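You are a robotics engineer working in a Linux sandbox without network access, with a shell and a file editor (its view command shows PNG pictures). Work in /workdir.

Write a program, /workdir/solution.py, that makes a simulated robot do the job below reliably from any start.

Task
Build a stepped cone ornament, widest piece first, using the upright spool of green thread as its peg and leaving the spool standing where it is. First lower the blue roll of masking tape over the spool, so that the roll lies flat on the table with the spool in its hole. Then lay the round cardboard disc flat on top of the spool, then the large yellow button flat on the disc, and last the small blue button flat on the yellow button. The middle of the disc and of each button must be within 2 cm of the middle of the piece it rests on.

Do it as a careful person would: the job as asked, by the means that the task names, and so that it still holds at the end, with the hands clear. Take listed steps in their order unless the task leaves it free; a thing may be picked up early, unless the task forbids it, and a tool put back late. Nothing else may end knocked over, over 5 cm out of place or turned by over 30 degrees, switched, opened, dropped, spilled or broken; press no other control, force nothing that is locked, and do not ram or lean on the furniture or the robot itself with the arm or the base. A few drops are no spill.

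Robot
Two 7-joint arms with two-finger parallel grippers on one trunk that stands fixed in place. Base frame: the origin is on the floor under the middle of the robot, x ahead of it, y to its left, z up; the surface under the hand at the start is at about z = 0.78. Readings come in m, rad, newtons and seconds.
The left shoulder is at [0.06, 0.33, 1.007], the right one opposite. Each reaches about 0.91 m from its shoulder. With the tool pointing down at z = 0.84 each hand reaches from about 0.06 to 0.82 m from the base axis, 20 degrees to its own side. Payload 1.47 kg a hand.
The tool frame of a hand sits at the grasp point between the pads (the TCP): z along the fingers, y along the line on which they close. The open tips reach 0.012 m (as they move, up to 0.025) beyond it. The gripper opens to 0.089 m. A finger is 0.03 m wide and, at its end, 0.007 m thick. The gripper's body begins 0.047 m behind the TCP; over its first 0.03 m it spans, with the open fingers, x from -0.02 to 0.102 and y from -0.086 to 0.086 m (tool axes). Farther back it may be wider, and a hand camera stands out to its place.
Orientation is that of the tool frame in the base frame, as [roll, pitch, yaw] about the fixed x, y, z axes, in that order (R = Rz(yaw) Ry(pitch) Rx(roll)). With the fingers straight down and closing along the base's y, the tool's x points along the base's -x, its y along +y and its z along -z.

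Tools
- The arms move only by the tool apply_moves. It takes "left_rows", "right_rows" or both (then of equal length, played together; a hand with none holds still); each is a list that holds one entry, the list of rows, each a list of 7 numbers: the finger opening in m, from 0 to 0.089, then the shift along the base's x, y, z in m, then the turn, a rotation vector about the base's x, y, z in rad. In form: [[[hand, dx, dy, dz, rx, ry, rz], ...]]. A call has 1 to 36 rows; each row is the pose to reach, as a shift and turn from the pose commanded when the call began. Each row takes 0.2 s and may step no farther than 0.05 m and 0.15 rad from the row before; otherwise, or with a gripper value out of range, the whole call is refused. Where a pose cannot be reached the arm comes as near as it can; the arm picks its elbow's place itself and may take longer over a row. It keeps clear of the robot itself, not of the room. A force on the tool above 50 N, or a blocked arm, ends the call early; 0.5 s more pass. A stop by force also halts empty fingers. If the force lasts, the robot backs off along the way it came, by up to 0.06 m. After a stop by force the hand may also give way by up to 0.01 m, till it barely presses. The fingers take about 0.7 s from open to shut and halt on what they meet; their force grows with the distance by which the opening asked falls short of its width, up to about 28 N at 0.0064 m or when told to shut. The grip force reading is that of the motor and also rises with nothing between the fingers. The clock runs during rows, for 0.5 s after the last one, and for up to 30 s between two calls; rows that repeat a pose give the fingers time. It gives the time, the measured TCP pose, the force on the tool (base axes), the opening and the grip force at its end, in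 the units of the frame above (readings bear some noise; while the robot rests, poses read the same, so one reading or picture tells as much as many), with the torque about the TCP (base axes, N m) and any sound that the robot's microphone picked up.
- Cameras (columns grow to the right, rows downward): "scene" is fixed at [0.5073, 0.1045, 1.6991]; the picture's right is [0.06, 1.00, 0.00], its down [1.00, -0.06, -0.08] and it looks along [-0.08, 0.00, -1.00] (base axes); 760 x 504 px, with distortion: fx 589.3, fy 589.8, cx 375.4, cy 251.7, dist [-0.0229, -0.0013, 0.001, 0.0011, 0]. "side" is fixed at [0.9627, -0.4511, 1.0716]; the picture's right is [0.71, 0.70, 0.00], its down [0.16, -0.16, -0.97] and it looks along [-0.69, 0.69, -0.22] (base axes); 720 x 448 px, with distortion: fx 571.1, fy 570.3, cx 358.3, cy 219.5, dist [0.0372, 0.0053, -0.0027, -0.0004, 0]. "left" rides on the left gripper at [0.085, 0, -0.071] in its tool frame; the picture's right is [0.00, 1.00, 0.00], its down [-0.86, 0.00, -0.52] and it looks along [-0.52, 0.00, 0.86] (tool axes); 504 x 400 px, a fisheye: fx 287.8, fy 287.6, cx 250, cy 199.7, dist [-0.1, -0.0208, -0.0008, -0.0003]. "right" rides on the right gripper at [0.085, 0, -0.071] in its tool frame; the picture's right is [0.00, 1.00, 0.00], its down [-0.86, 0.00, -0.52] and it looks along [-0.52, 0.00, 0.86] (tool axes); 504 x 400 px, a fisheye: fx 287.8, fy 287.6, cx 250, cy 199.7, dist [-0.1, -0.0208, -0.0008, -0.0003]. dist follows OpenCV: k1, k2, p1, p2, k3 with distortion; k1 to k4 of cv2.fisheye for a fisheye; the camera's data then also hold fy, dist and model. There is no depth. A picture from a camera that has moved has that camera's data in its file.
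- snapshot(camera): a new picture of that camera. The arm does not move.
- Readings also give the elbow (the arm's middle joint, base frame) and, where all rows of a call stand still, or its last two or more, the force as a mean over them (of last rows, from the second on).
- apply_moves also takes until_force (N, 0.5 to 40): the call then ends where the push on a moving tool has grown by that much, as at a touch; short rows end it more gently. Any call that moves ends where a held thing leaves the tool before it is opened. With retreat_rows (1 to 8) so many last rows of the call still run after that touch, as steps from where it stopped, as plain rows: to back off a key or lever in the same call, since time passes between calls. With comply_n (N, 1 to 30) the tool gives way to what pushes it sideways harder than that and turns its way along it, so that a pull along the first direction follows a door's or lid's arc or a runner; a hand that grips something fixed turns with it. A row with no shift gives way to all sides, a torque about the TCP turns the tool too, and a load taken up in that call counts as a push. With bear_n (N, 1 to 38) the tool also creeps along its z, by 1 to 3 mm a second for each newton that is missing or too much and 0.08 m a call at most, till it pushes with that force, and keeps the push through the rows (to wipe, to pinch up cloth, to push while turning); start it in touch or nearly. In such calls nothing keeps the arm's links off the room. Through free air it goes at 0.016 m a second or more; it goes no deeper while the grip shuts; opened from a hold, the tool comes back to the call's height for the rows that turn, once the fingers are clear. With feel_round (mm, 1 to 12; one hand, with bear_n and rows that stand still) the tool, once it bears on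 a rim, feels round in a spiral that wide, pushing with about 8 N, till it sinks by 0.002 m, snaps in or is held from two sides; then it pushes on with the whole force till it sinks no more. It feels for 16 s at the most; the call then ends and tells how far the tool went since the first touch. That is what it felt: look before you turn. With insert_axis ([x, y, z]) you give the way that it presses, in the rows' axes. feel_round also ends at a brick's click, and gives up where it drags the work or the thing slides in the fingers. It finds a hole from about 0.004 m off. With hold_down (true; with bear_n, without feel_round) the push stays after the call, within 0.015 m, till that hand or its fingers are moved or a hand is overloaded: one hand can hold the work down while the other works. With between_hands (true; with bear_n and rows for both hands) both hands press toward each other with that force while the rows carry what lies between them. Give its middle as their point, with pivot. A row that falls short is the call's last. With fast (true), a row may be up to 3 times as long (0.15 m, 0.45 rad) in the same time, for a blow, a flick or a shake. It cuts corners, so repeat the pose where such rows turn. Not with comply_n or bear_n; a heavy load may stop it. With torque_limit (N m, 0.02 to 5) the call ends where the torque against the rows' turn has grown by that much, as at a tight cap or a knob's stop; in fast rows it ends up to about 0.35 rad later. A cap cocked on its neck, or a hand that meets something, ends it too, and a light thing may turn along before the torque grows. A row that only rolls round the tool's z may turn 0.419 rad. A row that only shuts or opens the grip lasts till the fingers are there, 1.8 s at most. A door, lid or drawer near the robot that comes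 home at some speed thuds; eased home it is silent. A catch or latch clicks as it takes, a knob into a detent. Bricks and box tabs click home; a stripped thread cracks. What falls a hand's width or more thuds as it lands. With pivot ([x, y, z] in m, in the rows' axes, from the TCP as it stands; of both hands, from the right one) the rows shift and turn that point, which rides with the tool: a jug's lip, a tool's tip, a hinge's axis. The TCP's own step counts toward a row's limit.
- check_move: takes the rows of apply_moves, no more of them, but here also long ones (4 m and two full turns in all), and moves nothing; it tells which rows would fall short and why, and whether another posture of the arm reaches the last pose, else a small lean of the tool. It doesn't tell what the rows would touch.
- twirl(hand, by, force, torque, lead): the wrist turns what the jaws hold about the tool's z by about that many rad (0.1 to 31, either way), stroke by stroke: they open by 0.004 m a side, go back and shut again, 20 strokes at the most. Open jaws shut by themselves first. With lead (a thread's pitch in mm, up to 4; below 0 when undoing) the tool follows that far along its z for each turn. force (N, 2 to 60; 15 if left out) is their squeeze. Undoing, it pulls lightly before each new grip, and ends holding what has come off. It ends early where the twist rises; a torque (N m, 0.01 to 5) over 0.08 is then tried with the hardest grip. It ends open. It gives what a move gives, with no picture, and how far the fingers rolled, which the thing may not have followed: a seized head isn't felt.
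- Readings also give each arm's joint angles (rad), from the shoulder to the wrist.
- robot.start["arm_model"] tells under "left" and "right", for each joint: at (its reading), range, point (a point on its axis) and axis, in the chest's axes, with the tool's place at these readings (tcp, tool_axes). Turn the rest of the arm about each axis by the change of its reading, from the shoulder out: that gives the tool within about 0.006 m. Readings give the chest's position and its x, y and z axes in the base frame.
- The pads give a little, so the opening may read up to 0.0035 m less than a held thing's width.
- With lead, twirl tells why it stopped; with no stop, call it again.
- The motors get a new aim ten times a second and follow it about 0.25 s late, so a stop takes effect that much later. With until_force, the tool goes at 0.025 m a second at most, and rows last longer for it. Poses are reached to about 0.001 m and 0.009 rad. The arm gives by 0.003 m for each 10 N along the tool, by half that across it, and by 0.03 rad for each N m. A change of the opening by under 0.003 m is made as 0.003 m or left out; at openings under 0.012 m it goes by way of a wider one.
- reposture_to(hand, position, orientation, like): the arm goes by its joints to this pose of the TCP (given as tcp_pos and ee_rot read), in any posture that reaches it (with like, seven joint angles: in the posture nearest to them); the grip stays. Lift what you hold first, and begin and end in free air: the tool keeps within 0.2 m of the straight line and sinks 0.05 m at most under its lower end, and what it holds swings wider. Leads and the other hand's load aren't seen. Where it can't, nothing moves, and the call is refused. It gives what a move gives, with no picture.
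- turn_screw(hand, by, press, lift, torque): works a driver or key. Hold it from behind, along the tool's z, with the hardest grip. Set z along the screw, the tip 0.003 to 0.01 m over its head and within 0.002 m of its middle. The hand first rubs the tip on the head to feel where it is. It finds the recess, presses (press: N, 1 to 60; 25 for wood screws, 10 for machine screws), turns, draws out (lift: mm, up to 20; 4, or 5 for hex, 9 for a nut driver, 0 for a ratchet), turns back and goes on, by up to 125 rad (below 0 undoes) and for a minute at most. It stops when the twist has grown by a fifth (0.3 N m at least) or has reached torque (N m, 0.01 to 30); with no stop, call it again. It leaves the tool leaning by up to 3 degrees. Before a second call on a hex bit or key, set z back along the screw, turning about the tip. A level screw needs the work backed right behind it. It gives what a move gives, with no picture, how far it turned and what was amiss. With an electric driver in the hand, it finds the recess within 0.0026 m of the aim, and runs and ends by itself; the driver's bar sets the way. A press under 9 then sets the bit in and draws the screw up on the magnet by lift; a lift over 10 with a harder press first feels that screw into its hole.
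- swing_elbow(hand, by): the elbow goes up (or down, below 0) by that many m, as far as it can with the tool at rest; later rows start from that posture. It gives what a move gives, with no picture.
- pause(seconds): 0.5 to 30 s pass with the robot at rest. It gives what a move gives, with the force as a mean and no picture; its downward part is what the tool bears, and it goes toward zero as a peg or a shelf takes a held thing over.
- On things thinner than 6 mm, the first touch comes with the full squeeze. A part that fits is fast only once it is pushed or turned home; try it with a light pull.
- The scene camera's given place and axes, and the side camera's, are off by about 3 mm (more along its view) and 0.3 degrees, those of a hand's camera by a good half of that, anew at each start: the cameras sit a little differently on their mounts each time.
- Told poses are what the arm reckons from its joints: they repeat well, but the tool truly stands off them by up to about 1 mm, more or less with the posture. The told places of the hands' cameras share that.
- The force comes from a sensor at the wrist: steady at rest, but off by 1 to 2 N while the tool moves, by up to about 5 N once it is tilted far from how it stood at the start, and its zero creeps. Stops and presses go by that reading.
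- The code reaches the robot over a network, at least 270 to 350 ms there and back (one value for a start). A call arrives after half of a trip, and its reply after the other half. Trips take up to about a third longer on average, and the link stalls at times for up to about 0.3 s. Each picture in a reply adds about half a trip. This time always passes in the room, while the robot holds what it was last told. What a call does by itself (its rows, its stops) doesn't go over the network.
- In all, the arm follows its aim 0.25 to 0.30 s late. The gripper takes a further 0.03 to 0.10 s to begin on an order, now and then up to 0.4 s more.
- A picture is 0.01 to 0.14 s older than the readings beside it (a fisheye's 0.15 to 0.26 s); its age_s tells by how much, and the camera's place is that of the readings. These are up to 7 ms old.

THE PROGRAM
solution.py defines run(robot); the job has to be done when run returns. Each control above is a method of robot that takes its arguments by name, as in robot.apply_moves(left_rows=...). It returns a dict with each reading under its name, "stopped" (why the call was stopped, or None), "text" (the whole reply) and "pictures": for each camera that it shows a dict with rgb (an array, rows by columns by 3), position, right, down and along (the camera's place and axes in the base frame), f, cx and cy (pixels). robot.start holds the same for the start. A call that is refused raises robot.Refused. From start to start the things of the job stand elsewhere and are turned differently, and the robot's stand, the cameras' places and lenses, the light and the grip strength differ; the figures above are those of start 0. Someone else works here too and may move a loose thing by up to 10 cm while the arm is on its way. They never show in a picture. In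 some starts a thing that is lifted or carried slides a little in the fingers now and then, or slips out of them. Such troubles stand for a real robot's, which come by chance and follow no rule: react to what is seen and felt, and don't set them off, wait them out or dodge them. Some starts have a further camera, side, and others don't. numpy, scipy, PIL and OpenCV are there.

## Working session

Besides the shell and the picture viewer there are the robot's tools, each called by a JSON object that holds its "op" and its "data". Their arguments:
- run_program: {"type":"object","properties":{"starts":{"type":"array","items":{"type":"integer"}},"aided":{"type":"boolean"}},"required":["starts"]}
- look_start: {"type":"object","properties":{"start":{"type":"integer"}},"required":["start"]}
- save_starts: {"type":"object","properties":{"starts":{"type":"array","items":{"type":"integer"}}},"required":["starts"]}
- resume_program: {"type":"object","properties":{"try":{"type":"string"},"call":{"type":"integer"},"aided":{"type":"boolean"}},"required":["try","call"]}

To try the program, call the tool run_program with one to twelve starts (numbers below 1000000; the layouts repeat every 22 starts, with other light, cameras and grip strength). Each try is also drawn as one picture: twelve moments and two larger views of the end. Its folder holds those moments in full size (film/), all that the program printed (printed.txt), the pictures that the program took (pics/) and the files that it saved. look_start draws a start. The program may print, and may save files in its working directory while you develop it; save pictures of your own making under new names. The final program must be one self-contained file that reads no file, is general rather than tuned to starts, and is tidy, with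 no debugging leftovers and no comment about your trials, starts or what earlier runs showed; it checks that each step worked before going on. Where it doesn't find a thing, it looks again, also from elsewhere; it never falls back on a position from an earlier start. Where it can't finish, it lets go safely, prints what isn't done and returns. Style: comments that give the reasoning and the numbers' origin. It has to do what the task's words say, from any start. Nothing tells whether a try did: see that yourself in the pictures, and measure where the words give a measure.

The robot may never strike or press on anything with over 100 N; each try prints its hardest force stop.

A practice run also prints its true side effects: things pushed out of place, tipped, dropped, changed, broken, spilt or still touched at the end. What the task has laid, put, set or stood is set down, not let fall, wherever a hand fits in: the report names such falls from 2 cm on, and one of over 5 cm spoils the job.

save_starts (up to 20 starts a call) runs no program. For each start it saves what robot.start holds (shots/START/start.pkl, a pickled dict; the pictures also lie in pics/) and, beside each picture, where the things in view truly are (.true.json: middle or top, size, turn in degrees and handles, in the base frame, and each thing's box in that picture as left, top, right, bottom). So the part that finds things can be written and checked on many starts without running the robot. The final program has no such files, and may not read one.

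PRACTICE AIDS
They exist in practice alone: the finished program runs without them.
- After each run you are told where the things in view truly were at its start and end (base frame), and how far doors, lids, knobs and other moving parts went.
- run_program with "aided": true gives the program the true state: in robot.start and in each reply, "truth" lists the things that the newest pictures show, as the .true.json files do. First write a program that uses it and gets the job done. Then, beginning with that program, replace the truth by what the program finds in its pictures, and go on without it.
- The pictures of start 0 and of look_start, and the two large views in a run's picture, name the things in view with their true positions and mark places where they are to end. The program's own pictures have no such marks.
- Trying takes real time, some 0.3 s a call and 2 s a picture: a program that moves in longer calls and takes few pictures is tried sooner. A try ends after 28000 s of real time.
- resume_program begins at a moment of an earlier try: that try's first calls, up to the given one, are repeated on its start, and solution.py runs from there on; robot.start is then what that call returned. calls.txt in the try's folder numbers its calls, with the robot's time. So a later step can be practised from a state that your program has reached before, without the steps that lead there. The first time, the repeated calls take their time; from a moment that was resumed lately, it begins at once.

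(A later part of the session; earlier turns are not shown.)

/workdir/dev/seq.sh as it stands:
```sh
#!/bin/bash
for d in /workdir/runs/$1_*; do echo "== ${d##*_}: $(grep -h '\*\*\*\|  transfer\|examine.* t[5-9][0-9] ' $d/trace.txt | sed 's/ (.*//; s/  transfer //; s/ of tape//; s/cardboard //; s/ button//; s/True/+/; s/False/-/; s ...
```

```bash
cd /workdir && dev/seq.sh 034; cat dev/tr.sh; ls runs/034_start3 runs/034_start3/pics | head -20; grep -v '^    #' runs/034_start3/trace.txt | tail -40 | cut -c1-330
```

```text
== start16: roll + ;disc + ; *** DROP-yell@19 az 272;yellow - ;disc + aside;yellow + aside;disc + ;yellow + ; *** DROP-blue@20 az 210;blue - ;disc + aside;blue + aside;yellow + aside;disc + ;yellow + ;blue + ;
== start17: roll + ;disc + ; *** DROP-yell@32 az 296;yellow - ; examine disc + q0.77 t67;disc + aside;disc - ;disc + ;yellow + ; *** DROP-blue@33 az 103;blue - ;disc + aside;roll + aside;blue + aside;roll + ;yellow + aside;disc + ;yellow + ;blue + ;
== start18: roll + ;disc + ; *** DROP-yell@13 az 214;yellow - ;disc + aside;yellow + aside;disc + ;yellow + ; *** DROP-blue@23 az 256;blue - ;disc + aside;blue + aside;yellow + aside;disc + ;yellow + ;blue + ;
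== start19: blue + aside;roll + ;disc + ; *** DROP-yell@26 az 89;yellow - ;disc + aside;roll + aside;yellow + aside;roll + ;disc + ;yellow + ; *** DROP-blue@34 az 155;blue - ;blue + ;
== start3: roll + ;disc + ; *** DROP-yell@18 az 179;yellow - ;disc + aside;yellow + aside;disc + ;yellow + ; *** DROP-blue@25 az 245;blue - ;
== start8: roll + ;disc + ;yellow - ;yellow - ;disc - aside;disc + aside;yellow + aside;disc + ;yellow - ;yellow + ; *** DROP-blue@31 az 221;blue - ;disc + aside;roll + aside;roll + ;yellow + aside;disc + ;yellow + ;
#!/bin/bash
# compact trace: no moves, no truth
grep -v "^    #.* n[0-9]" /workdir/runs/$1/trace.txt | grep -v "truth\|hindrance None" | sed 's/ t0//g; s/ (0\...s)//; s/0\.\([0-9][0-9][0-9][0-9]\)/\1/g' | cut -c1-200
runs/034_start3:
calls.txt
film
film.png
pics
printed.txt
skip
solution.py
trace.txt

runs/034_start3/pics:
000_left.json
000_left.png
000_right.json
000_right.png
000_scene.json
000_scene.png
000_side.json
000_side.png
007_scene.json
      truth maskin [0.6080 0.0740 0.7920] t0; cardbo [0.6040 0.0630 0.8100] t90; thread [0.6090 0.0780 0.8010] t0; button [0.5980 0.0550 0.7900] t54; button [0.5970 0.0480 0.7890] t49
      truth maskin [0.6080 0.0740 0.7920] t0; cardbo [0.6040 0.0630 0.8100] t90; thread [0.6090 0.0780 0.8010] t0; button [0.5980 0.0550 0.7900] t54; button [0.5970 0.0480 0.7890] t49
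  note spoo q1.00 [0.6097 0.0784 0.8015] t0; roll q1.00 [0.6078 0.0739 0.7925] t0; card q0.00 [0.6064 0.0570 0.8175] t39; yell q0.00 [0.6078 0.0718 0.8290] t0 (0.15s)
      truth maskin [0.6080 0.0740 0.7920] t0; cardbo [0.6040 0.0630 0.8100] t90; thread [0.6090 0.0780 0.8010] t0; button [0.5980 0.0550 0.7900] t54; button [0.5970 0.0480 0.7890] t49
  note spoo q1.00 [0.6097 0.0784 0.8015] t0; roll q1.00 [0.6078 0.0739 0.7925] t0; card q0.00 [0.6064 0.0570 0.8175] t39; yell q0.00 [0.6078 0.0718 0.8290] t0 (0.09s)
      truth maskin [0.6080 0.0740 0.7920] t0; cardbo [0.6040 0.0630 0.8100] t90; thread [0.6090 0.0780 0.8010] t0; button [0.5980 0.0550 0.7900] t54; button [0.5970 0.0480 0.7890] t49
  note spoo q1.00 [0.6097 0.0784 0.8015] t0; roll q1.00 [0.6078 0.0739 0.7925] t0; card q0.00 [0.6064 0.0570 0.8175] t39; yell q0.00 [0.6078 0.0718 0.8290] t0 (0.11s)
  examine yellow button False q0.00 [0.6078 0.0718 0.8290] t0 cal [34, 5] (0.58s)
      truth maskin [0.6080 0.0740 0.7920] t0; cardbo [0.6040 0.0630 0.8100] t90; thread [0.6090 0.0780 0.8010] t0; button [0.5980 0.0550 0.7900] t54; button [0.5970 0.0480 0.7890] t49
      truth maskin [0.6080 0.0740 0.7920] t0; cardbo [0.6040 0.0630 0.8100] t90; thread [0.6090 0.0780 0.8010] t0; button [0.5980 0.0550 0.7900] t54; button [0.5970 0.0480 0.7890] t49
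      truth maskin [0.6080 0.0740 0.7920] t0; cardbo [0.6040 0.0630 0.8100] t90; thread [0.6090 0.0780 0.8010] t0; button [0.5980 0.0550 0.7900] t54; button [0.5970 0.0480 0.7890] t49
  recheck cardboard disc False q0.00 [0.6064 0.0570 0.8175] t39 (0.00s)
  note spoo q0.93 [0.6098 0.0777 0.8015] t0; roll q0.98 [0.6081 0.0746 0.7925] t0; card q0.00 [0.6064 0.0570 0.8175] t39 (0.22s)
      truth maskin [0.6080 0.0740 0.7920] t0; cardbo [0.6040 0.0630 0.8100] t90; thread [0.6090 0.0780 0.8010] t0; button [0.5980 0.0550 0.7900] t54; button [0.5970 0.0480 0.7890] t49
  recheck cardboard disc False q0.00 [0.6064 0.0570 0.8175] t39 (0.00s)
  note spoo q1.00 [0.6097 0.0784 0.8015] t0; roll q0.95 [0.6077 0.0748 0.7925] t0; card q0.00 [0.6064 0.0570 0.8175] t39 (0.16s)
      truth maskin [0.6080 0.0740 0.7920] t0; cardbo [0.6040 0.0630 0.8100] t90; thread [0.6090 0.0780 0.8010] t0; button [0.5980 0.0550 0.7900] t54; button [0.5970 0.0480 0.7890] t49
  recheck cardboard disc False q0.00 [0.6064 0.0570 0.8175] t39 (0.00s)
  note spoo q1.00 [0.6097 0.0784 0.8015] t0; roll q1.00 [0.6080 0.0739 0.7925] t0; card q0.00 [0.6064 0.0570 0.8175] t39 (0.16s)
  examine cardboard disc False q0.00 [0.6064 0.0570 0.8175] t39 cal [37, 5] (1.92s)
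      truth maskin [0.6080 0.0740 0.7920] t0; cardbo [0.6040 0.0630 0.8100] t90; thread [0.6090 0.0780 0.8010] t0; button [0.5980 0.0550 0.7900] t54; button [0.5970 0.0480 0.7890] t49
      truth maskin [0.6080 0.0740 0.7920] t0; cardbo [0.6040 0.0630 0.8100] t90; thread [0.6090 0.0780 0.8010] t0; button [0.5980 0.0550 0.7900] t54; button [0.5970 0.0480 0.7890] t49
      truth maskin [0.6080 0.0740 0.7920] t0; cardbo [0.6040 0.0630 0.8100] t90; thread [0.6090 0.0780 0.8010] t0; button [0.5980 0.0550 0.7900] t54; button [0.5970 0.0480 0.7890] t49
  note spoo q1.00 [0.6097 0.0784 0.8015] t0; roll q1.00 [0.6080 0.0739 0.7925] t0; card q0.00 [0.6064 0.0570 0.8175] t39 (0.12s)
      truth maskin [0.6080 0.0740 0.7920] t0; cardbo [0.6040 0.0630 0.8100] t90; thread [0.6090 0.0780 0.8010] t0; button [0.5980 0.0550 0.7900] t54; button [0.5970 0.0480 0.7890] t49
  note spoo q1.00 [0.6097 0.0784 0.8015] t0; roll q1.00 [0.6080 0.0739 0.7925] t0; card q0.00 [0.6064 0.0570 0.8175] t39 (0.11s)
      truth maskin [0.6080 0.0740 0.7920] t0; cardbo [0.6040 0.0630 0.8100] t90; thread [0.6090 0.0780 0.8010] t0; button [0.5980 0.0550 0.7900] t54; button [0.5970 0.0480 0.7890] t49
  note spoo q1.00 [0.6097 0.0784 0.8015] t0; roll q1.00 [0.6080 0.0739 0.7925] t0; card q0.00 [0.6064 0.0570 0.8175] t39 (0.09s)
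  examine cardboard disc False q0.00 [0.6064 0.0570 0.8175] t39 cal [37, 7] (1.69s)
      truth maskin [0.6080 0.0740 0.7920] t0; cardbo [0.6040 0.0630 0.8100] t90; thread [0.6090 0.0780 0.8010] t0; button [0.5970 0.0480 0.7890] t49
      truth maskin [0.6080 0.0740 0.7920] t0; cardbo [0.6040 0.0630 0.8100] t90; thread [0.6090 0.0780 0.8010] t0; button [0.5980 0.0550 0.7900] t54; button [0.5970 0.0480 0.7890] t49
      truth maskin [0.6080 0.0740 0.7920] t0; cardbo [0.6040 0.0630 0.8100] t90; thread [0.6090 0.0780 0.8010] t0; button [0.5980 0.0550 0.7900] t54; button [0.5970 0.0480 0.7890] t49
      truth maskin [0.6080 0.0740 0.7920] t0; cardbo [0.6040 0.0630 0.8100] t90; thread [0.6090 0.0780 0.8010] t0; button [0.5980 0.0550 0.7900] t54; button [0.5970 0.0480 0.7890] t49
      truth maskin [0.6080 0.0740 0.7920] t0; cardbo [0.6040 0.0630 0.8100] t90; thread [0.6090 0.0780 0.8010] t0; button [0.5980 0.0550 0.7900] t54; button [0.5970 0.0480 0.7890] t49
  note spoo q0.97 [0.6101 0.0779 0.8015] t0; roll q0.97 [0.6078 0.0744 0.7925] t0; card q0.00 [0.6064 0.0570 0.8175] t39 (0.14s)
      truth maskin [0.6080 0.0740 0.7920] t0; cardbo [0.6040 0.0630 0.8100] t90; thread [0.6090 0.0780 0.8010] t0; button [0.5980 0.0550 0.7900] t54; button [0.5970 0.0480 0.7890] t49
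  note spoo q0.98 [0.6098 0.0793 0.8015] t0; roll q0.92 [0.6074 0.0749 0.7925] t0; card q0.00 [0.6064 0.0570 0.8175] t39 (0.16s)
      truth maskin [0.6080 0.0740 0.7920] t0; cardbo [0.6040 0.0630 0.8100] t90; thread [0.6090 0.0780 0.8010] t0; button [0.5980 0.0550 0.7900] t54; button [0.5970 0.0480 0.7890] t49
  note spoo q0.98 [0.6098 0.0793 0.8015] t0; roll q1.00 [0.6079 0.0739 0.7925] t0; card q0.00 [0.6064 0.0570 0.8175] t39 (0.17s)
  examine cardboard disc False q0.00 [0.6064 0.0570 0.8175] t39 cal [40, 7] (1.82s)
```

```bash
cd /workdir && grep -v '^    #' runs/034_start8/trace.txt | tail -90 | cut -c1-300
```

```text
      truth maskin [0.5390 -0.1300 0.7920] t0; cardbo [0.5110 0.1600 0.7820] t0; thread [0.5450 0.0340 0.8010] t0; button [0.5090 0.1560 0.7860] t180; button [0.5180 0.0310 0.7910] t90
  note spoo q0.97 [0.5454 0.0330 0.8015] t0; roll q0.96 [0.5391 -0.1302 0.7925] t0; card q1.00 [0.5110 0.1603 0.7820] t0; yell q0.85 [0.5086 0.1564 0.7860] t0 (0.14s)
  examine blue button False none cal [26, 4] (1.53s)
      truth maskin [0.5390 -0.1300 0.7920] t0; cardbo [0.5110 0.1600 0.7820] t0; thread [0.5450 0.0340 0.8010] t0; button [0.5090 0.1560 0.7860] t180; button [0.5180 0.0310 0.7910] t90
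  note spoo q0.97 [0.5454 0.0330 0.8015] t0; roll q0.96 [0.5383 -0.1301 0.7925] t0; card q1.00 [0.5110 0.1603 0.7820] t0; yell q0.85 [0.5086 0.1564 0.7860] t0 (0.12s)
  examine roll of tape True q0.96 [0.5383 -0.1301 0.7925] t0 cal [26, 5] (0.15s)
  plan roll of tape cost 1.05 right lean 0.00 shift 0.000 left 0.0465 turns -0.09 -0.08 (0.07s)
  hindrance None (0.00s)
      truth maskin [0.5390 -0.1300 0.7920] t0; cardbo [0.5110 0.1600 0.7820] t0; thread [0.5450 0.0340 0.8010] t0; button [0.5090 0.1560 0.7860] t180; button [0.5180 0.0310 0.7910] t90
  recheck roll of tape True q0.84 [0.5382 -0.1310 0.7925] t0 (0.01s)
  pick roll of tape True (0.05s)
      truth maskin [0.5550 -0.0610 0.8570] t0; cardbo [0.5110 0.1600 0.7820] t0; thread [0.5450 0.0340 0.8010] t0; button [0.5090 0.1560 0.7860] t180; button [0.5180 0.0310 0.7910] t90
  recheck spool True q0.89 [0.5455 0.0345 0.8015] t0 (0.00s)
  lower roll of tape True rest -0.0002 (0.01s)
  transfer roll of tape True  (0.10s)
      truth maskin [0.5440 0.0360 0.7920] t0; cardbo [0.5110 0.1600 0.7820] t0; thread [0.5450 0.0340 0.8010] t0; button [0.5090 0.1560 0.7860] t180; button [0.5180 0.0310 0.7910] t90
  note spoo q0.98 [0.5463 0.0336 0.8015] t0; roll q0.98 [0.5447 0.0362 0.7925] t0; card q1.00 [0.5110 0.1603 0.7820] t0; yell q0.85 [0.5086 0.1564 0.7860] t0 (0.19s)
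  examine roll of tape True q0.98 [0.5447 0.0362 0.7925] t0 cal [27, 5] (0.21s)
      truth maskin [0.5440 0.0360 0.7920] t0; cardbo [0.5110 0.1600 0.7820] t0; thread [0.5450 0.0340 0.8010] t0; button [0.5090 0.1560 0.7860] t180; button [0.5180 0.0310 0.7910] t90
  recheck yellow button True q0.68 [0.5081 0.1565 0.7860] t0 (0.01s)
  note spoo q0.98 [0.5463 0.0336 0.8015] t0; roll q0.98 [0.5447 0.0362 0.7925] t0; card q1.00 [0.5108 0.1599 0.7820] t0; yell q0.68 [0.5081 0.1565 0.7860] t0 (0.15s)
  examine cardboard disc True q1.00 [0.5108 0.1599 0.7820] t0 cal [28, 5] (0.17s)
  plan cardboard disc cost 0.00 left lean 0.00 shift 0.000 left 0.0 turns 0.00 0.00 (0.12s)
      truth maskin [0.5440 0.0360 0.7920] t0; cardbo [0.5110 0.1600 0.7820] t0; thread [0.5450 0.0340 0.8010] t0; button [0.5090 0.1560 0.7860] t180; button [0.5180 0.0310 0.7910] t90
  note spoo q0.98 [0.5463 0.0336 0.8015] t0; roll q0.98 [0.5447 0.0362 0.7925] t0; card q1.00 [0.5111 0.1601 0.7820] t0; yell q0.70 [0.5084 0.1569 0.7860] t0 (0.12s)
  examine yellow button True q0.70 [0.5084 0.1569 0.7860] t0 cal [29, 5] (0.14s)
  free_spot [0.4800 0.2400 0.7800] (0.00s)
  plan yellow button cost 0.00 left lean 0.00 shift 0.000 left 0.0 turns 0.00 0.00 (0.11s)
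  hindrance None (0.00s)
      truth maskin [0.5440 0.0360 0.7920] t0; cardbo [0.5110 0.1600 0.7820] t0; thread [0.5450 0.0340 0.8010] t0; button [0.5090 0.1560 0.7860] t180; button [0.5180 0.0310 0.7910] t90
  recheck yellow button True q0.72 [0.5083 0.1572 0.7860] t0 (0.01s)
  pick yellow button True (0.05s)
  lower yellow button True rest 0.0005 (0.01s)
  transfer yellow button True aside (0.09s)
      truth maskin [0.5440 0.0360 0.7920] t0; cardbo [0.5120 0.1610 0.7820] t0; thread [0.5450 0.0340 0.8010] t0; button [0.4810 0.2390 0.7820] t180; button [0.5180 0.0310 0.7910] t90
  note spoo q0.98 [0.5463 0.0336 0.8015] t0; roll q0.98 [0.5447 0.0362 0.7925] t0; card q1.00 [0.5111 0.1601 0.7820] t0; yell q1.00 [0.4809 0.2391 0.7820] t0 (0.13s)
  examine yellow button True q1.00 [0.4809 0.2391 0.7820] t0 cal [29, 5] (0.14s)
      truth maskin [0.5440 0.0360 0.7920] t0; cardbo [0.5120 0.1610 0.7820] t0; thread [0.5450 0.0340 0.8010] t0; button [0.4810 0.2390 0.7820] t180; button [0.5180 0.0310 0.7910] t90
  note spoo q0.98 [0.5463 0.0336 0.8015] t0; roll q0.98 [0.5447 0.0362 0.7925] t0; card q1.00 [0.5118 0.1618 0.7820] t0; yell q1.00 [0.4809 0.2391 0.7820] t0 (0.12s)
  examine cardboard disc True q1.00 [0.5118 0.1618 0.7820] t0 cal [30, 5] (0.13s)
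  plan cardboard disc cost 0.00 left lean 0.00 shift 0.000 left 0.0 turns 0.00 0.00 (0.12s)
  hindrance None (0.00s)
      truth maskin [0.5440 0.0360 0.7920] t0; cardbo [0.5120 0.1610 0.7820] t0; thread [0.5450 0.0340 0.8010] t0; button [0.4810 0.2390 0.7820] t180; button [0.5180 0.0310 0.7910] t90
  recheck cardboard disc True q1.00 [0.5109 0.1619 0.7820] t0 (0.02s)
  pick cardboard disc True (0.05s)
      truth maskin [0.5440 0.0360 0.7920] t0; cardbo [0.5490 0.1290 0.8460] t0; thread [0.5450 0.0340 0.8010] t0; button [0.4810 0.2390 0.7820] t180; button [0.5180 0.0310 0.7910] t90
  recheck spool True q0.97 [0.5451 0.0334 0.8015] t0 (0.01s)
  lower cardboard disc True rest 0.0005 (0.01s)
  transfer cardboard disc True  (0.10s)
      truth maskin [0.5440 0.0360 0.7920] t0; cardbo [0.5460 0.0330 0.8250] t0; thread [0.5450 0.0340 0.8010] t0; button [0.4810 0.2390 0.7820] t180; button [0.5180 0.0310 0.7910] t90
  note spoo q0.97 [0.5451 0.0334 0.8015] t0; roll q0.97 [0.5442 0.0366 0.7925] t0; card q0.88 [0.5459 0.0330 0.8250] t0; yell q1.00 [0.4809 0.2391 0.7820] t0 (0.16s)
  examine cardboard disc True q0.88 [0.5459 0.0330 0.8250] t0 cal [31, 5] (0.18s)
      truth maskin [0.5440 0.0360 0.7920] t0; cardbo [0.5460 0.0330 0.8250] t0; thread [0.5450 0.0340 0.8010] t0; button [0.4810 0.2390 0.7820] t180; button [0.5180 0.0310 0.7910] t90
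  note spoo q0.97 [0.5451 0.0334 0.8015] t0; roll q0.97 [0.5442 0.0366 0.7925] t0; card q0.88 [0.5459 0.0330 0.8250] t0; yell q1.00 [0.4811 0.2390 0.7820] t0 (0.18s)
  examine yellow button True q1.00 [0.4811 0.2390 0.7820] t0 cal [32, 5] (0.20s)
  plan yellow button cost 0.00 left lean 0.00 shift 0.000 left 0.0 turns 0.00 0.00 (0.11s)
  hindrance None (0.00s)
      truth maskin [0.5440 0.0360 0.7920] t0; cardbo [0.5460 0.0330 0.8250] t0; thread [0.5450 0.0340 0.8010] t0; button [0.4810 0.2390 0.7820] t180; button [0.5180 0.0310 0.7910] t90
  recheck yellow button True q0.98 [0.4798 0.2394 0.7820] t0 (0.02s)
  pick yellow button True (0.06s)
      truth maskin [0.5440 0.0360 0.7920] t0; cardbo [0.5460 0.0330 0.8250] t0; thread [0.5450 0.0340 0.8010] t0; button [0.5480 0.1090 0.8460] t180; button [0.5180 0.0310 0.7910] t90
  recheck cardboard disc True q0.95 [0.5453 0.0318 0.8250] t0 (0.03s)
  lower yellow button True rest -0.0000 (0.01s)
  transfer yellow button True  (0.12s)
      truth maskin [0.5440 0.0360 0.7920] t0; cardbo [0.5460 0.0330 0.8250] t0; thread [0.5450 0.0340 0.8010] t0; button [0.5460 0.0310 0.8290] t180; button [0.5180 0.0310 0.7910] t90
  recheck yellow button True q0.00 [0.5453 0.0318 0.8290] t0 (0.01s)
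  note spoo q0.97 [0.5451 0.0334 0.8015] t0; roll q0.97 [0.5443 0.0366 0.7925] t0; card q0.87 [0.5461 0.0329 0.8250] t0; yell q0.00 [0.5453 0.0318 0.8290] t0 (0.18s)
      truth maskin [0.5440 0.0360 0.7920] t0; cardbo [0.5460 0.0330 0.8250] t0; thread [0.5450 0.0340 0.8010] t0; button [0.5460 0.0310 0.8290] t180; button [0.5180 0.0310 0.7910] t90
  note spoo q0.97 [0.5451 0.0334 0.8015] t0; roll q0.88 [0.5442 0.0367 0.7925] t0; card q0.93 [0.5459 0.0328 0.8250] t0; yell q0.78 [0.5451 0.0306 0.8290] t0 (0.18s)
  examine yellow button True q0.78 [0.5451 0.0306 0.8290] t0 cal [34, 5] (0.38s)
      truth maskin [0.5440 0.0360 0.7920] t0; cardbo [0.5460 0.0330 0.8250] t0; thread [0.5450 0.0340 0.8010] t0; button [0.5460 0.0310 0.8290] t180; button [0.5180 0.0310 0.7910] t90
      truth maskin [0.5440 0.0360 0.7920] t0; cardbo [0.5460 0.0330 0.8250] t0; thread [0.5450 0.0340 0.8010] t0; button [0.5460 0.0310 0.8290] t180; button [0.5180 0.0310 0.7910] t90
  note spoo q0.97 [0.5451 0.0334 0.8015] t0; roll q0.88 [0.5442 0.0367 0.7925] t0; card q0.93 [0.5459 0.0328 0.8250] t0; yell q0.78 [0.5451 0.0306 0.8290] t0 (0.17s)
      truth maskin [0.5440 0.0360 0.7920] t0; cardbo [0.5460 0.0330 0.8250] t0; thread [0.5450 0.0340 0.8010] t0; button [0.5460 0.0310 0.8290] t180; button [0.5180 0.0310 0.7910] t90
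  note spoo q0.97 [0.5451 0.0334 0.8015] t0; roll q0.88 [0.5442 0.0367 0.7925] t0; card q0.93 [0.5459 0.0328 0.8250] t0; yell q0.78 [0.5451 0.0306 0.8290] t0 (0.08s)
      truth maskin [0.5440 0.0360 0.7920] t0; cardbo [0.5460 0.0330 0.8250] t0; thread [0.5450 0.0340 0.8010] t0; button [0.5460 0.0310 0.8290] t180; button [0.5180 0.0310 0.7910] t90
  note spoo q0.97 [0.5451 0.0334 0.8015] t0; roll q0.88 [0.5442 0.0367 0.7925] t0; card q0.93 [0.5459 0.0328 0.8250] t0; yell q0.78 [0.5451 0.0306 0.8290] t0 (0.08s)
  examine blue button False none cal [34, 7] (1.61s)
      truth maskin [0.5440 0.0360 0.7920] t0; cardbo [0.5460 0.0330 0.8250] t0; thread [0.5450 0.0340 0.8010] t0; button [0.5460 0.0310 0.8290] t180; button [0.5180 0.0310 0.7910] t90
      truth maskin [0.5440 0.0360 0.7920] t0; cardbo [0.5460 0.0330 0.8250] t0; thread [0.5450 0.0340 0.8010] t0; button [0.5460 0.0310 0.8290] t180; button [0.5180 0.0310 0.7910] t90
      truth maskin [0.5440 0.0360 0.7920] t0; cardbo [0.5460 0.0330 0.8250] t0; thread [0.5450 0.0340 0.8010] t0; button [0.5460 0.0310 0.8290] t180; button [0.5180 0.0310 0.7910] t90
      truth maskin [0.5440 0.0360 0.7920] t0; cardbo [0.5460 0.0330 0.8250] t0; thread [0.5450 0.0340 0.8010] t0; button [0.5460 0.0310 0.8290] t180; button [0.5180 0.0310 0.7910] t90
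      truth maskin [0.5440 0.0360 0.7920] t0; cardbo [0.5460 0.0330 0.8250] t0; thread [0.5450 0.0340 0.8010] t0; button [0.5460 0.0310 0.8290] t180; button [0.5180 0.0310 0.7910] t90
      truth maskin [0.5440 0.0360 0.7920] t0; cardbo [0.5460 0.0330 0.8250] t0; thread [0.5450 0.0340 0.8010] t0; button [0.5460 0.0310 0.8290] t180; button [0.5180 0.0310 0.7910] t90
  note spoo q0.97 [0.5451 0.0334 0.8015] t0; roll q1.00 [0.5453 0.0360 0.7925] t0; card q0.72 [0.5470 0.0333 0.8250] t0; yell q1.00 [0.5466 0.0306 0.8290] t0 (0.18s)
      truth maskin [0.5440 0.0360 0.7920] t0; cardbo [0.5460 0.0330 0.8250] t0; thread [0.5450 0.0340 0.8010] t0; button [0.5460 0.0310 0.8290] t180; button [0.5180 0.0310 0.7910] t90
  note spoo q0.97 [0.5451 0.0334 0.8015] t0; roll q1.00 [0.5449 0.0367 0.7925] t0; card q0.85 [0.5467 0.0328 0.8250] t0; yell q1.00 [0.5462 0.0309 0.8290] t0 (0.17s)
      truth maskin [0.5440 0.0360 0.7920] t0; cardbo [0.5460 0.0330 0.8250] t0; thread [0.5450 0.0340 0.8010] t0; button [0.5460 0.0310 0.8290] t180; button [0.5180 0.0310 0.7910] t90
  note spoo q0.97 [0.5451 0.0334 0.8015] t0; roll q0.88 [0.5450 0.0362 0.7925] t0; card q0.92 [0.5472 0.0327 0.8250] t0; yell q1.00 [0.5465 0.0309 0.8290] t0 (0.19s)
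  examine blue button False none cal [37, 7] (1.72s)
```

```bash
cd /workdir && cat dev/sheet.py; grep -n "picture\|examine\|\*\*\*" runs/034_start3/trace.txt | tail -48 | cut -c1-150; ls runs/034_start3/pics | grep png | tail -32 | tr '\n' ' '; echo; grep -n "picture\|examine\|\*\*\*\|transfer" runs/034_start8/trace.txt | tail -90 | head -50 | cut -c1-150
```

```text
import cv2,glob,numpy as np,os,sys
run,a,b=sys.argv[1],int(sys.argv[2]),int(sys.argv[3])
n=int(sys.argv[4]) if len(sys.argv)>4 else 4
fs=sorted((f for f in glob.glob(f'/workdir/runs/{run}/pics/*.png')),key=lambda f:int(os.path.basename(f).split('_')[0]))
fs=[f for f in fs if a<=int(os.path.basename(f).split('_')[0])<=b]
w=1800//n
ims=[]
for f in fs:
    im=cv2.resize(cv2.imread(f),(w,w*400//504))
    cv2.putText(im,os.path.basename(f)[:-4],(5,18),0,0.55,(0,0,255),2)
    ims.append(im)
while len(ims)%n: ims.append(np.zeros_like(ims[0]))
cv2.imwrite('/tmp/a.png',np.vstack([np.hstack(ims[i:i+n]) for i in range(0,len(ims),n)]))
385:    #200 picture left
390:  examine cardboard disc False q0.00 [0.6084 0.0730 0.8250] t0 cal [25, 3] (2.04s)
392:    #202 picture scene
394:    #203 picture side
397:    #205 picture right
401:    #207 picture right
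405:    #209 picture right
408:  examine cardboard disc False q0.00 [0.6084 0.0730 0.8250] t0 cal [25, 5] (1.68s)
411:    #212 picture left
414:    #214 picture left
418:    #217 picture right
422:    #220 picture left
425:    #222 picture left
431:    #224 picture left
437:    #226 picture left
442:  examine cardboard disc True q0.47 [0.6064 0.0570 0.8175] t39 cal [28, 5] (1.83s)
444:    #228 picture left
450:    #230 picture left
456:    #232 picture left
461:  examine yellow button False q0.00 [0.6078 0.0718 0.8290] t0 cal [31, 5] (1.35s)
463:    #234 picture scene
465:    #235 picture side
468:    #237 picture left
471:    #239 picture left
474:    #241 picture left
478:    #243 picture left
482:    #245 picture left
485:  examine yellow button False q0.00 [0.6078 0.0718 0.8290] t0 cal [34, 5] (0.58s)
488:    #248 picture right
492:    #251 picture left
495:    #253 picture left
500:    #255 picture left
505:    #257 picture left
509:  examine cardboard disc False q0.00 [0.6064 0.0570 0.8175] t39 cal [37, 5] (1.92s)
511:    #259 picture scene
513:    #260 picture side
516:    #262 picture right
520:    #264 picture right
524:    #266 picture right
527:  examine cardboard disc False q0.00 [0.6064 0.0570 0.8175] t39 cal [37, 7] (1.69s)
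530:    #269 picture left
533:    #271 picture left
537:    #274 picture right
541:    #277 picture left
544:    #279 picture left
548:    #281 picture left
552:    #283 picture left
555:  examine cardboard disc False q0.00 [0.6064 0.0570 0.8175] t39 cal [40, 7] (1.82s)
257_right.png 260_left.png 263_left.png 265_left.png 267_left.png 269_left.png 271_left.png 273_left.png 276_scene.png 277_side.png 279_left.png 281_left.png 283_left.png 285_left.png 287_left.png 291_right.png 294_left.png 296_left.png 298_left.png 300_left.png 303_scene.png 304_side.png 306_right.png 308_right.png 310_right.png 313_left.png 315_left.png 319_right.png 322_left.png 324_left.png 326_left.png 328_left.png 
288:  transfer yellow button False  (0.08s)
290:    #165 picture left
293:  examine yellow button True q1.00 [0.5276 0.1624 0.7820] t0 cal [11, 3] (0.15s)
298:    #168 picture left
308:    #175 picture left
317:  transfer yellow button True  (0.12s)
319:    #182 picture left
322:  examine yellow button True q0.98 [0.5454 0.0323 0.8290] t0 cal [12, 3] (0.24s)
324:    #184 picture left
327:  examine blue button True q1.00 [0.5063 -0.0504 0.7820] t0 cal [12, 3] (0.19s)
333:    #188 picture right
343:    #195 picture right
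347:  *** DROP-blue@31 az 221
352:  transfer blue button False  (0.12s)
355:    #203 picture left
359:    #205 picture left
363:    #207 picture left
366:  examine blue button False q0.00 [0.5204 0.0129 0.7820] t0 cal [15, 3] (1.82s)
368:    #209 picture scene
371:    #211 picture left
375:    #213 picture left
379:    #215 picture left
382:  examine blue button False q0.00 [0.5204 0.0129 0.7820] t0 cal [18, 3] (1.73s)
383:    #216 picture side
386:    #218 picture left
389:    #220 picture left
393:    #223 picture right
397:    #226 picture left
400:    #228 picture left
403:  examine roll of tape True q0.88 [0.5446 0.0327 0.7925] t0 cal [20, 3] (0.23s)
408:    #230 picture left
411:  examine cardboard disc True q0.92 [0.5453 0.0330 0.8250] t0 cal [21, 3] (0.30s)
417:    #233 picture left
433:  transfer cardboard disc True aside (0.08s)
435:    #246 picture left
438:  examine cardboard disc True q1.00 [0.5110 0.1603 0.7820] t0 cal [22, 3] (0.14s)
440:    #248 picture left
443:  examine roll of tape True q0.98 [0.5448 0.0325 0.7925] t0 cal [23, 3] (0.15s)
449:    #251 picture left
463:  transfer roll of tape True aside (0.08s)
466:    #263 picture right
469:  examine roll of tape True q0.96 [0.5391 -0.1302 0.7925] t0 cal [23, 4] (0.17s)
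472:    #266 picture left
476:    #268 picture left
480:    #270 picture left
483:  examine blue button False none cal [26, 4] (1.53s)
486:    #273 picture right
489:  examine roll of tape True q0.96 [0.5383 -0.1301 0.7925] t0 cal [26, 5] (0.15s)
494:    #276 picture right
502:    #281 picture right
```

```bash
cd /workdir && python3 dev/sheet.py 034_start3 263 300 4 && cp /tmp/a.png /tmp/a3.png; ls runs/034_start8/pics | grep png | tr '\n' ' '
```

```text
000_left.png 000_right.png 000_scene.png 000_side.png 007_scene.png 009_left.png 012_left.png 016_left.png 022_left.png 033_left.png 037_right.png 041_right.png 050_right.png 060_left.png 064_right.png 068_right.png 081_right.png 085_right.png 093_right.png 102_left.png 104_left.png 108_left.png 120_left.png 124_left.png 139_left.png 141_left.png 145_left.png 160_left.png 162_left.png 165_left.png 173_left.png 181_left.png 183_left.png 187_left.png 199_left.png 202_left.png 210_left.png 217_left.png 220_left.png 224_right.png 232_right.png 241_left.png 243_left.png 245_left.png 247_scene.png 249_left.png 251_left.png 253_left.png 254_side.png 256_left.png 259_left.png 262_right.png 265_left.png 267_left.png 270_left.png 273_left.png 287_left.png 289_left.png 292_left.png 305_right.png 309_left.png 311_left.png 313_left.png 316_right.png 319_right.png 325_right.png 334_left.png 337_left.png 339_left.png 342_left.png 356_left.png 358_left.png 361_left.png 368_left.png 375_left.png 378_left.png 381_left.png 388_left.png 395_left.png 398_left.png 400_scene.png 402_right.png 404_right.png 406_right.png 407_side.png 410_left.png 412_left.png 415_right.png 419_left.png 421_left.png 423_left.png 425_left.png 
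```

View /tmp/a3.png

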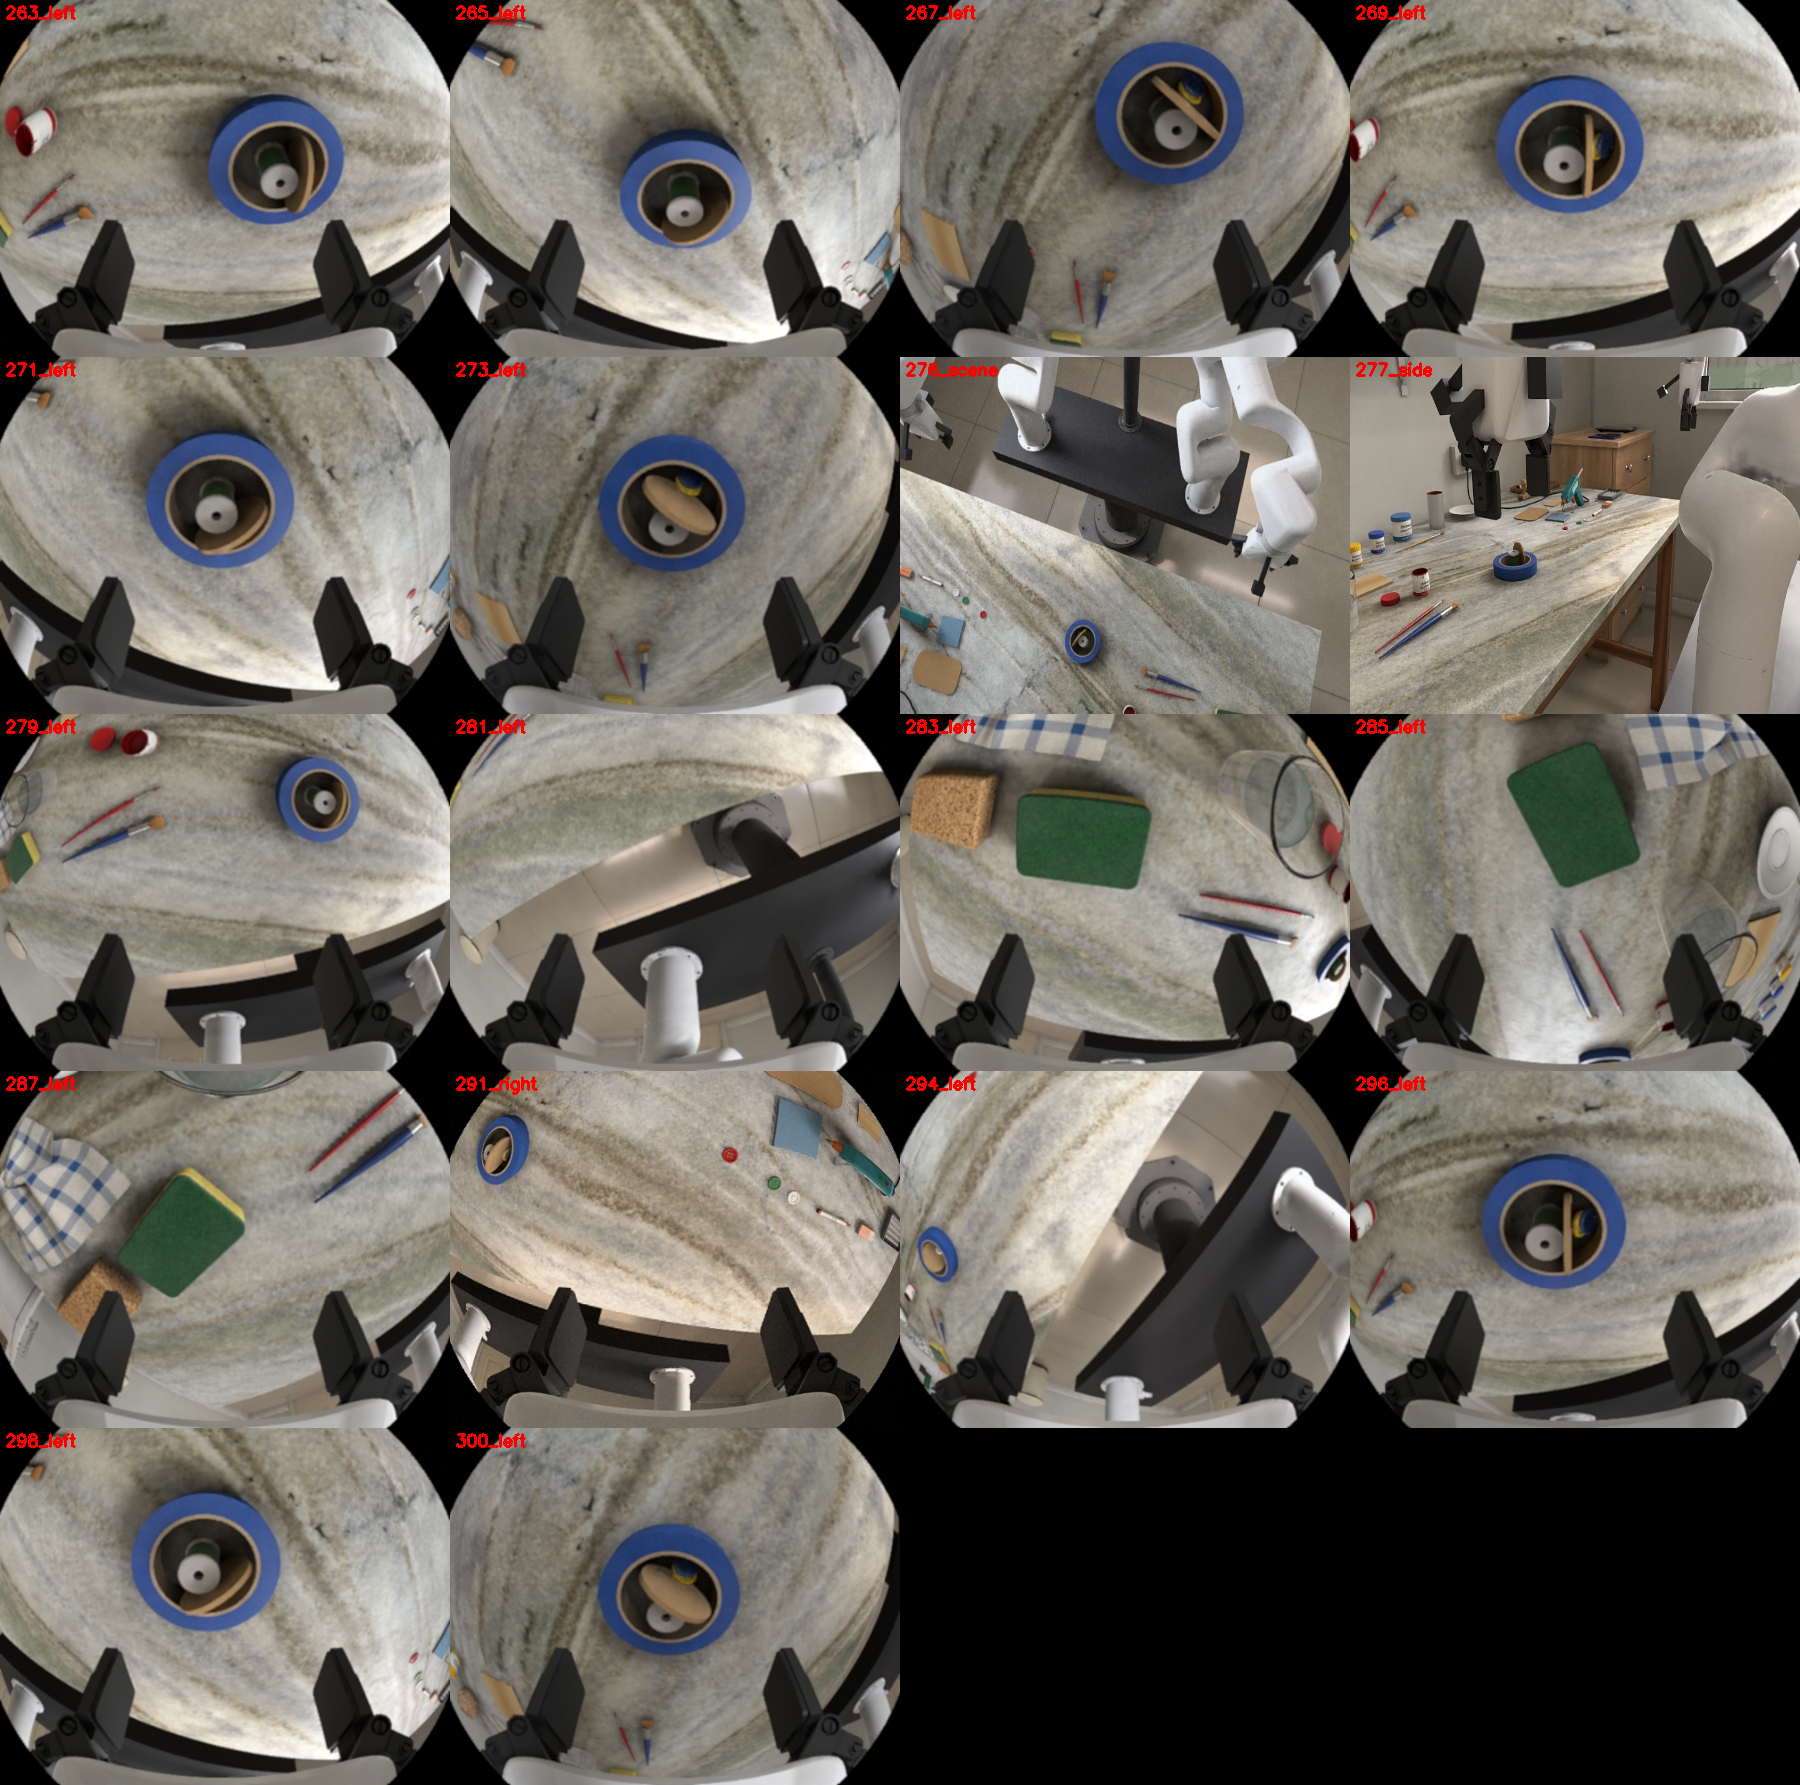

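```bash
cd /workdir && python3 dev/sheet.py 034_start8 305 316 4 && cp /tmp/a.png /tmp/a8.png; cat runs/034_start8/pics/309_left.json; cat dev/common.py | head -40
```

```text
{"position": [0.6178, -0.0108, 0.9807], "right": [-0.5224, -0.8527, -0.0005], "down": [-0.7317, 0.448, 0.5138], "along": [-0.4379, 0.2687, -0.858], "f": 287.8, "cx": 250.0, "cy": 199.7, "fy": 287.6, "dist": [-0.1, -0.0208, -0.0008, -0.0003], "model": "fisheye", "age_s": 0.233}import json,pickle,cv2,numpy as np
def project(p,P):
    P=np.asarray(P,float); d=P-np.asarray(p['position'])
    x,y,z=d@np.asarray(p['right']),d@np.asarray(p['down']),d@np.asarray(p['along'])
    k=p['dist']
    if p['model']=='fisheye':
        r=np.hypot(x,y)+1e-12; t=np.arctan2(r,z); t2=t*t
        s=t*(1+t2*(k[0]+t2*(k[1]+t2*(k[2]+t2*k[3]))))/r; a,b=x*s,y*s
    else:
        x,y=x/z,y/z; r2=x*x+y*y; s=1+r2*(k[0]+r2*(k[1]+r2*k[4]))
        a=x*s+2*k[2]*x*y+k[3]*(r2+2*x*x); b=y*s+k[2]*(r2+2*y*y)+2*k[3]*x*y
    return np.stack([p['cx']+p['f']*a,p['cy']+p['fy']*b],-1)
def load(s):
    d=pickle.load(open(f'/workdir/shots/{s}/start.pkl','rb'))
    T={}
    for c in d['pictures']:
        for x in json.load(open(f'/workdir/shots/{s}/pics/000_{c}.true.json'))['things']:
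            T[(x['name'],tuple(x.get('centre',x.get('top'))))]=x
    return d,list(T.values())
def truth(s):
    d,T=load(s%22); out={}; B=[]
    tab=[x for x in T if 'table' in x['name']][0]['top']
    for x in T:
        n={'masking tape':'roll','cardboard disc':'disc','thread spool':'spool'}.get(x['name'])
        if n: out[n]=np.array(x['centre'])
        if x['name']=='button' and not (abs(x['centre'][0]-tab[0]+0.103)<0.02 and x['centre'][1]-tab[1]<-0.255):
            u=project(d['pictures']['scene'],x['centre']).round().astype(int); c=d['pictures']['scene']['rgb'][u[1]-3:u[1]+4,u[0]-3:u[0]+4].reshape(-1,3).mean(0)
            B.append((c[2]/c[0],x['centre']))
    B.sort(); assert len(B)==2; out['yellow']=np.array(B[0][1]); out['blue']=np.array(B[1][1])
    out['table']=np.array(tab)
    return out
```

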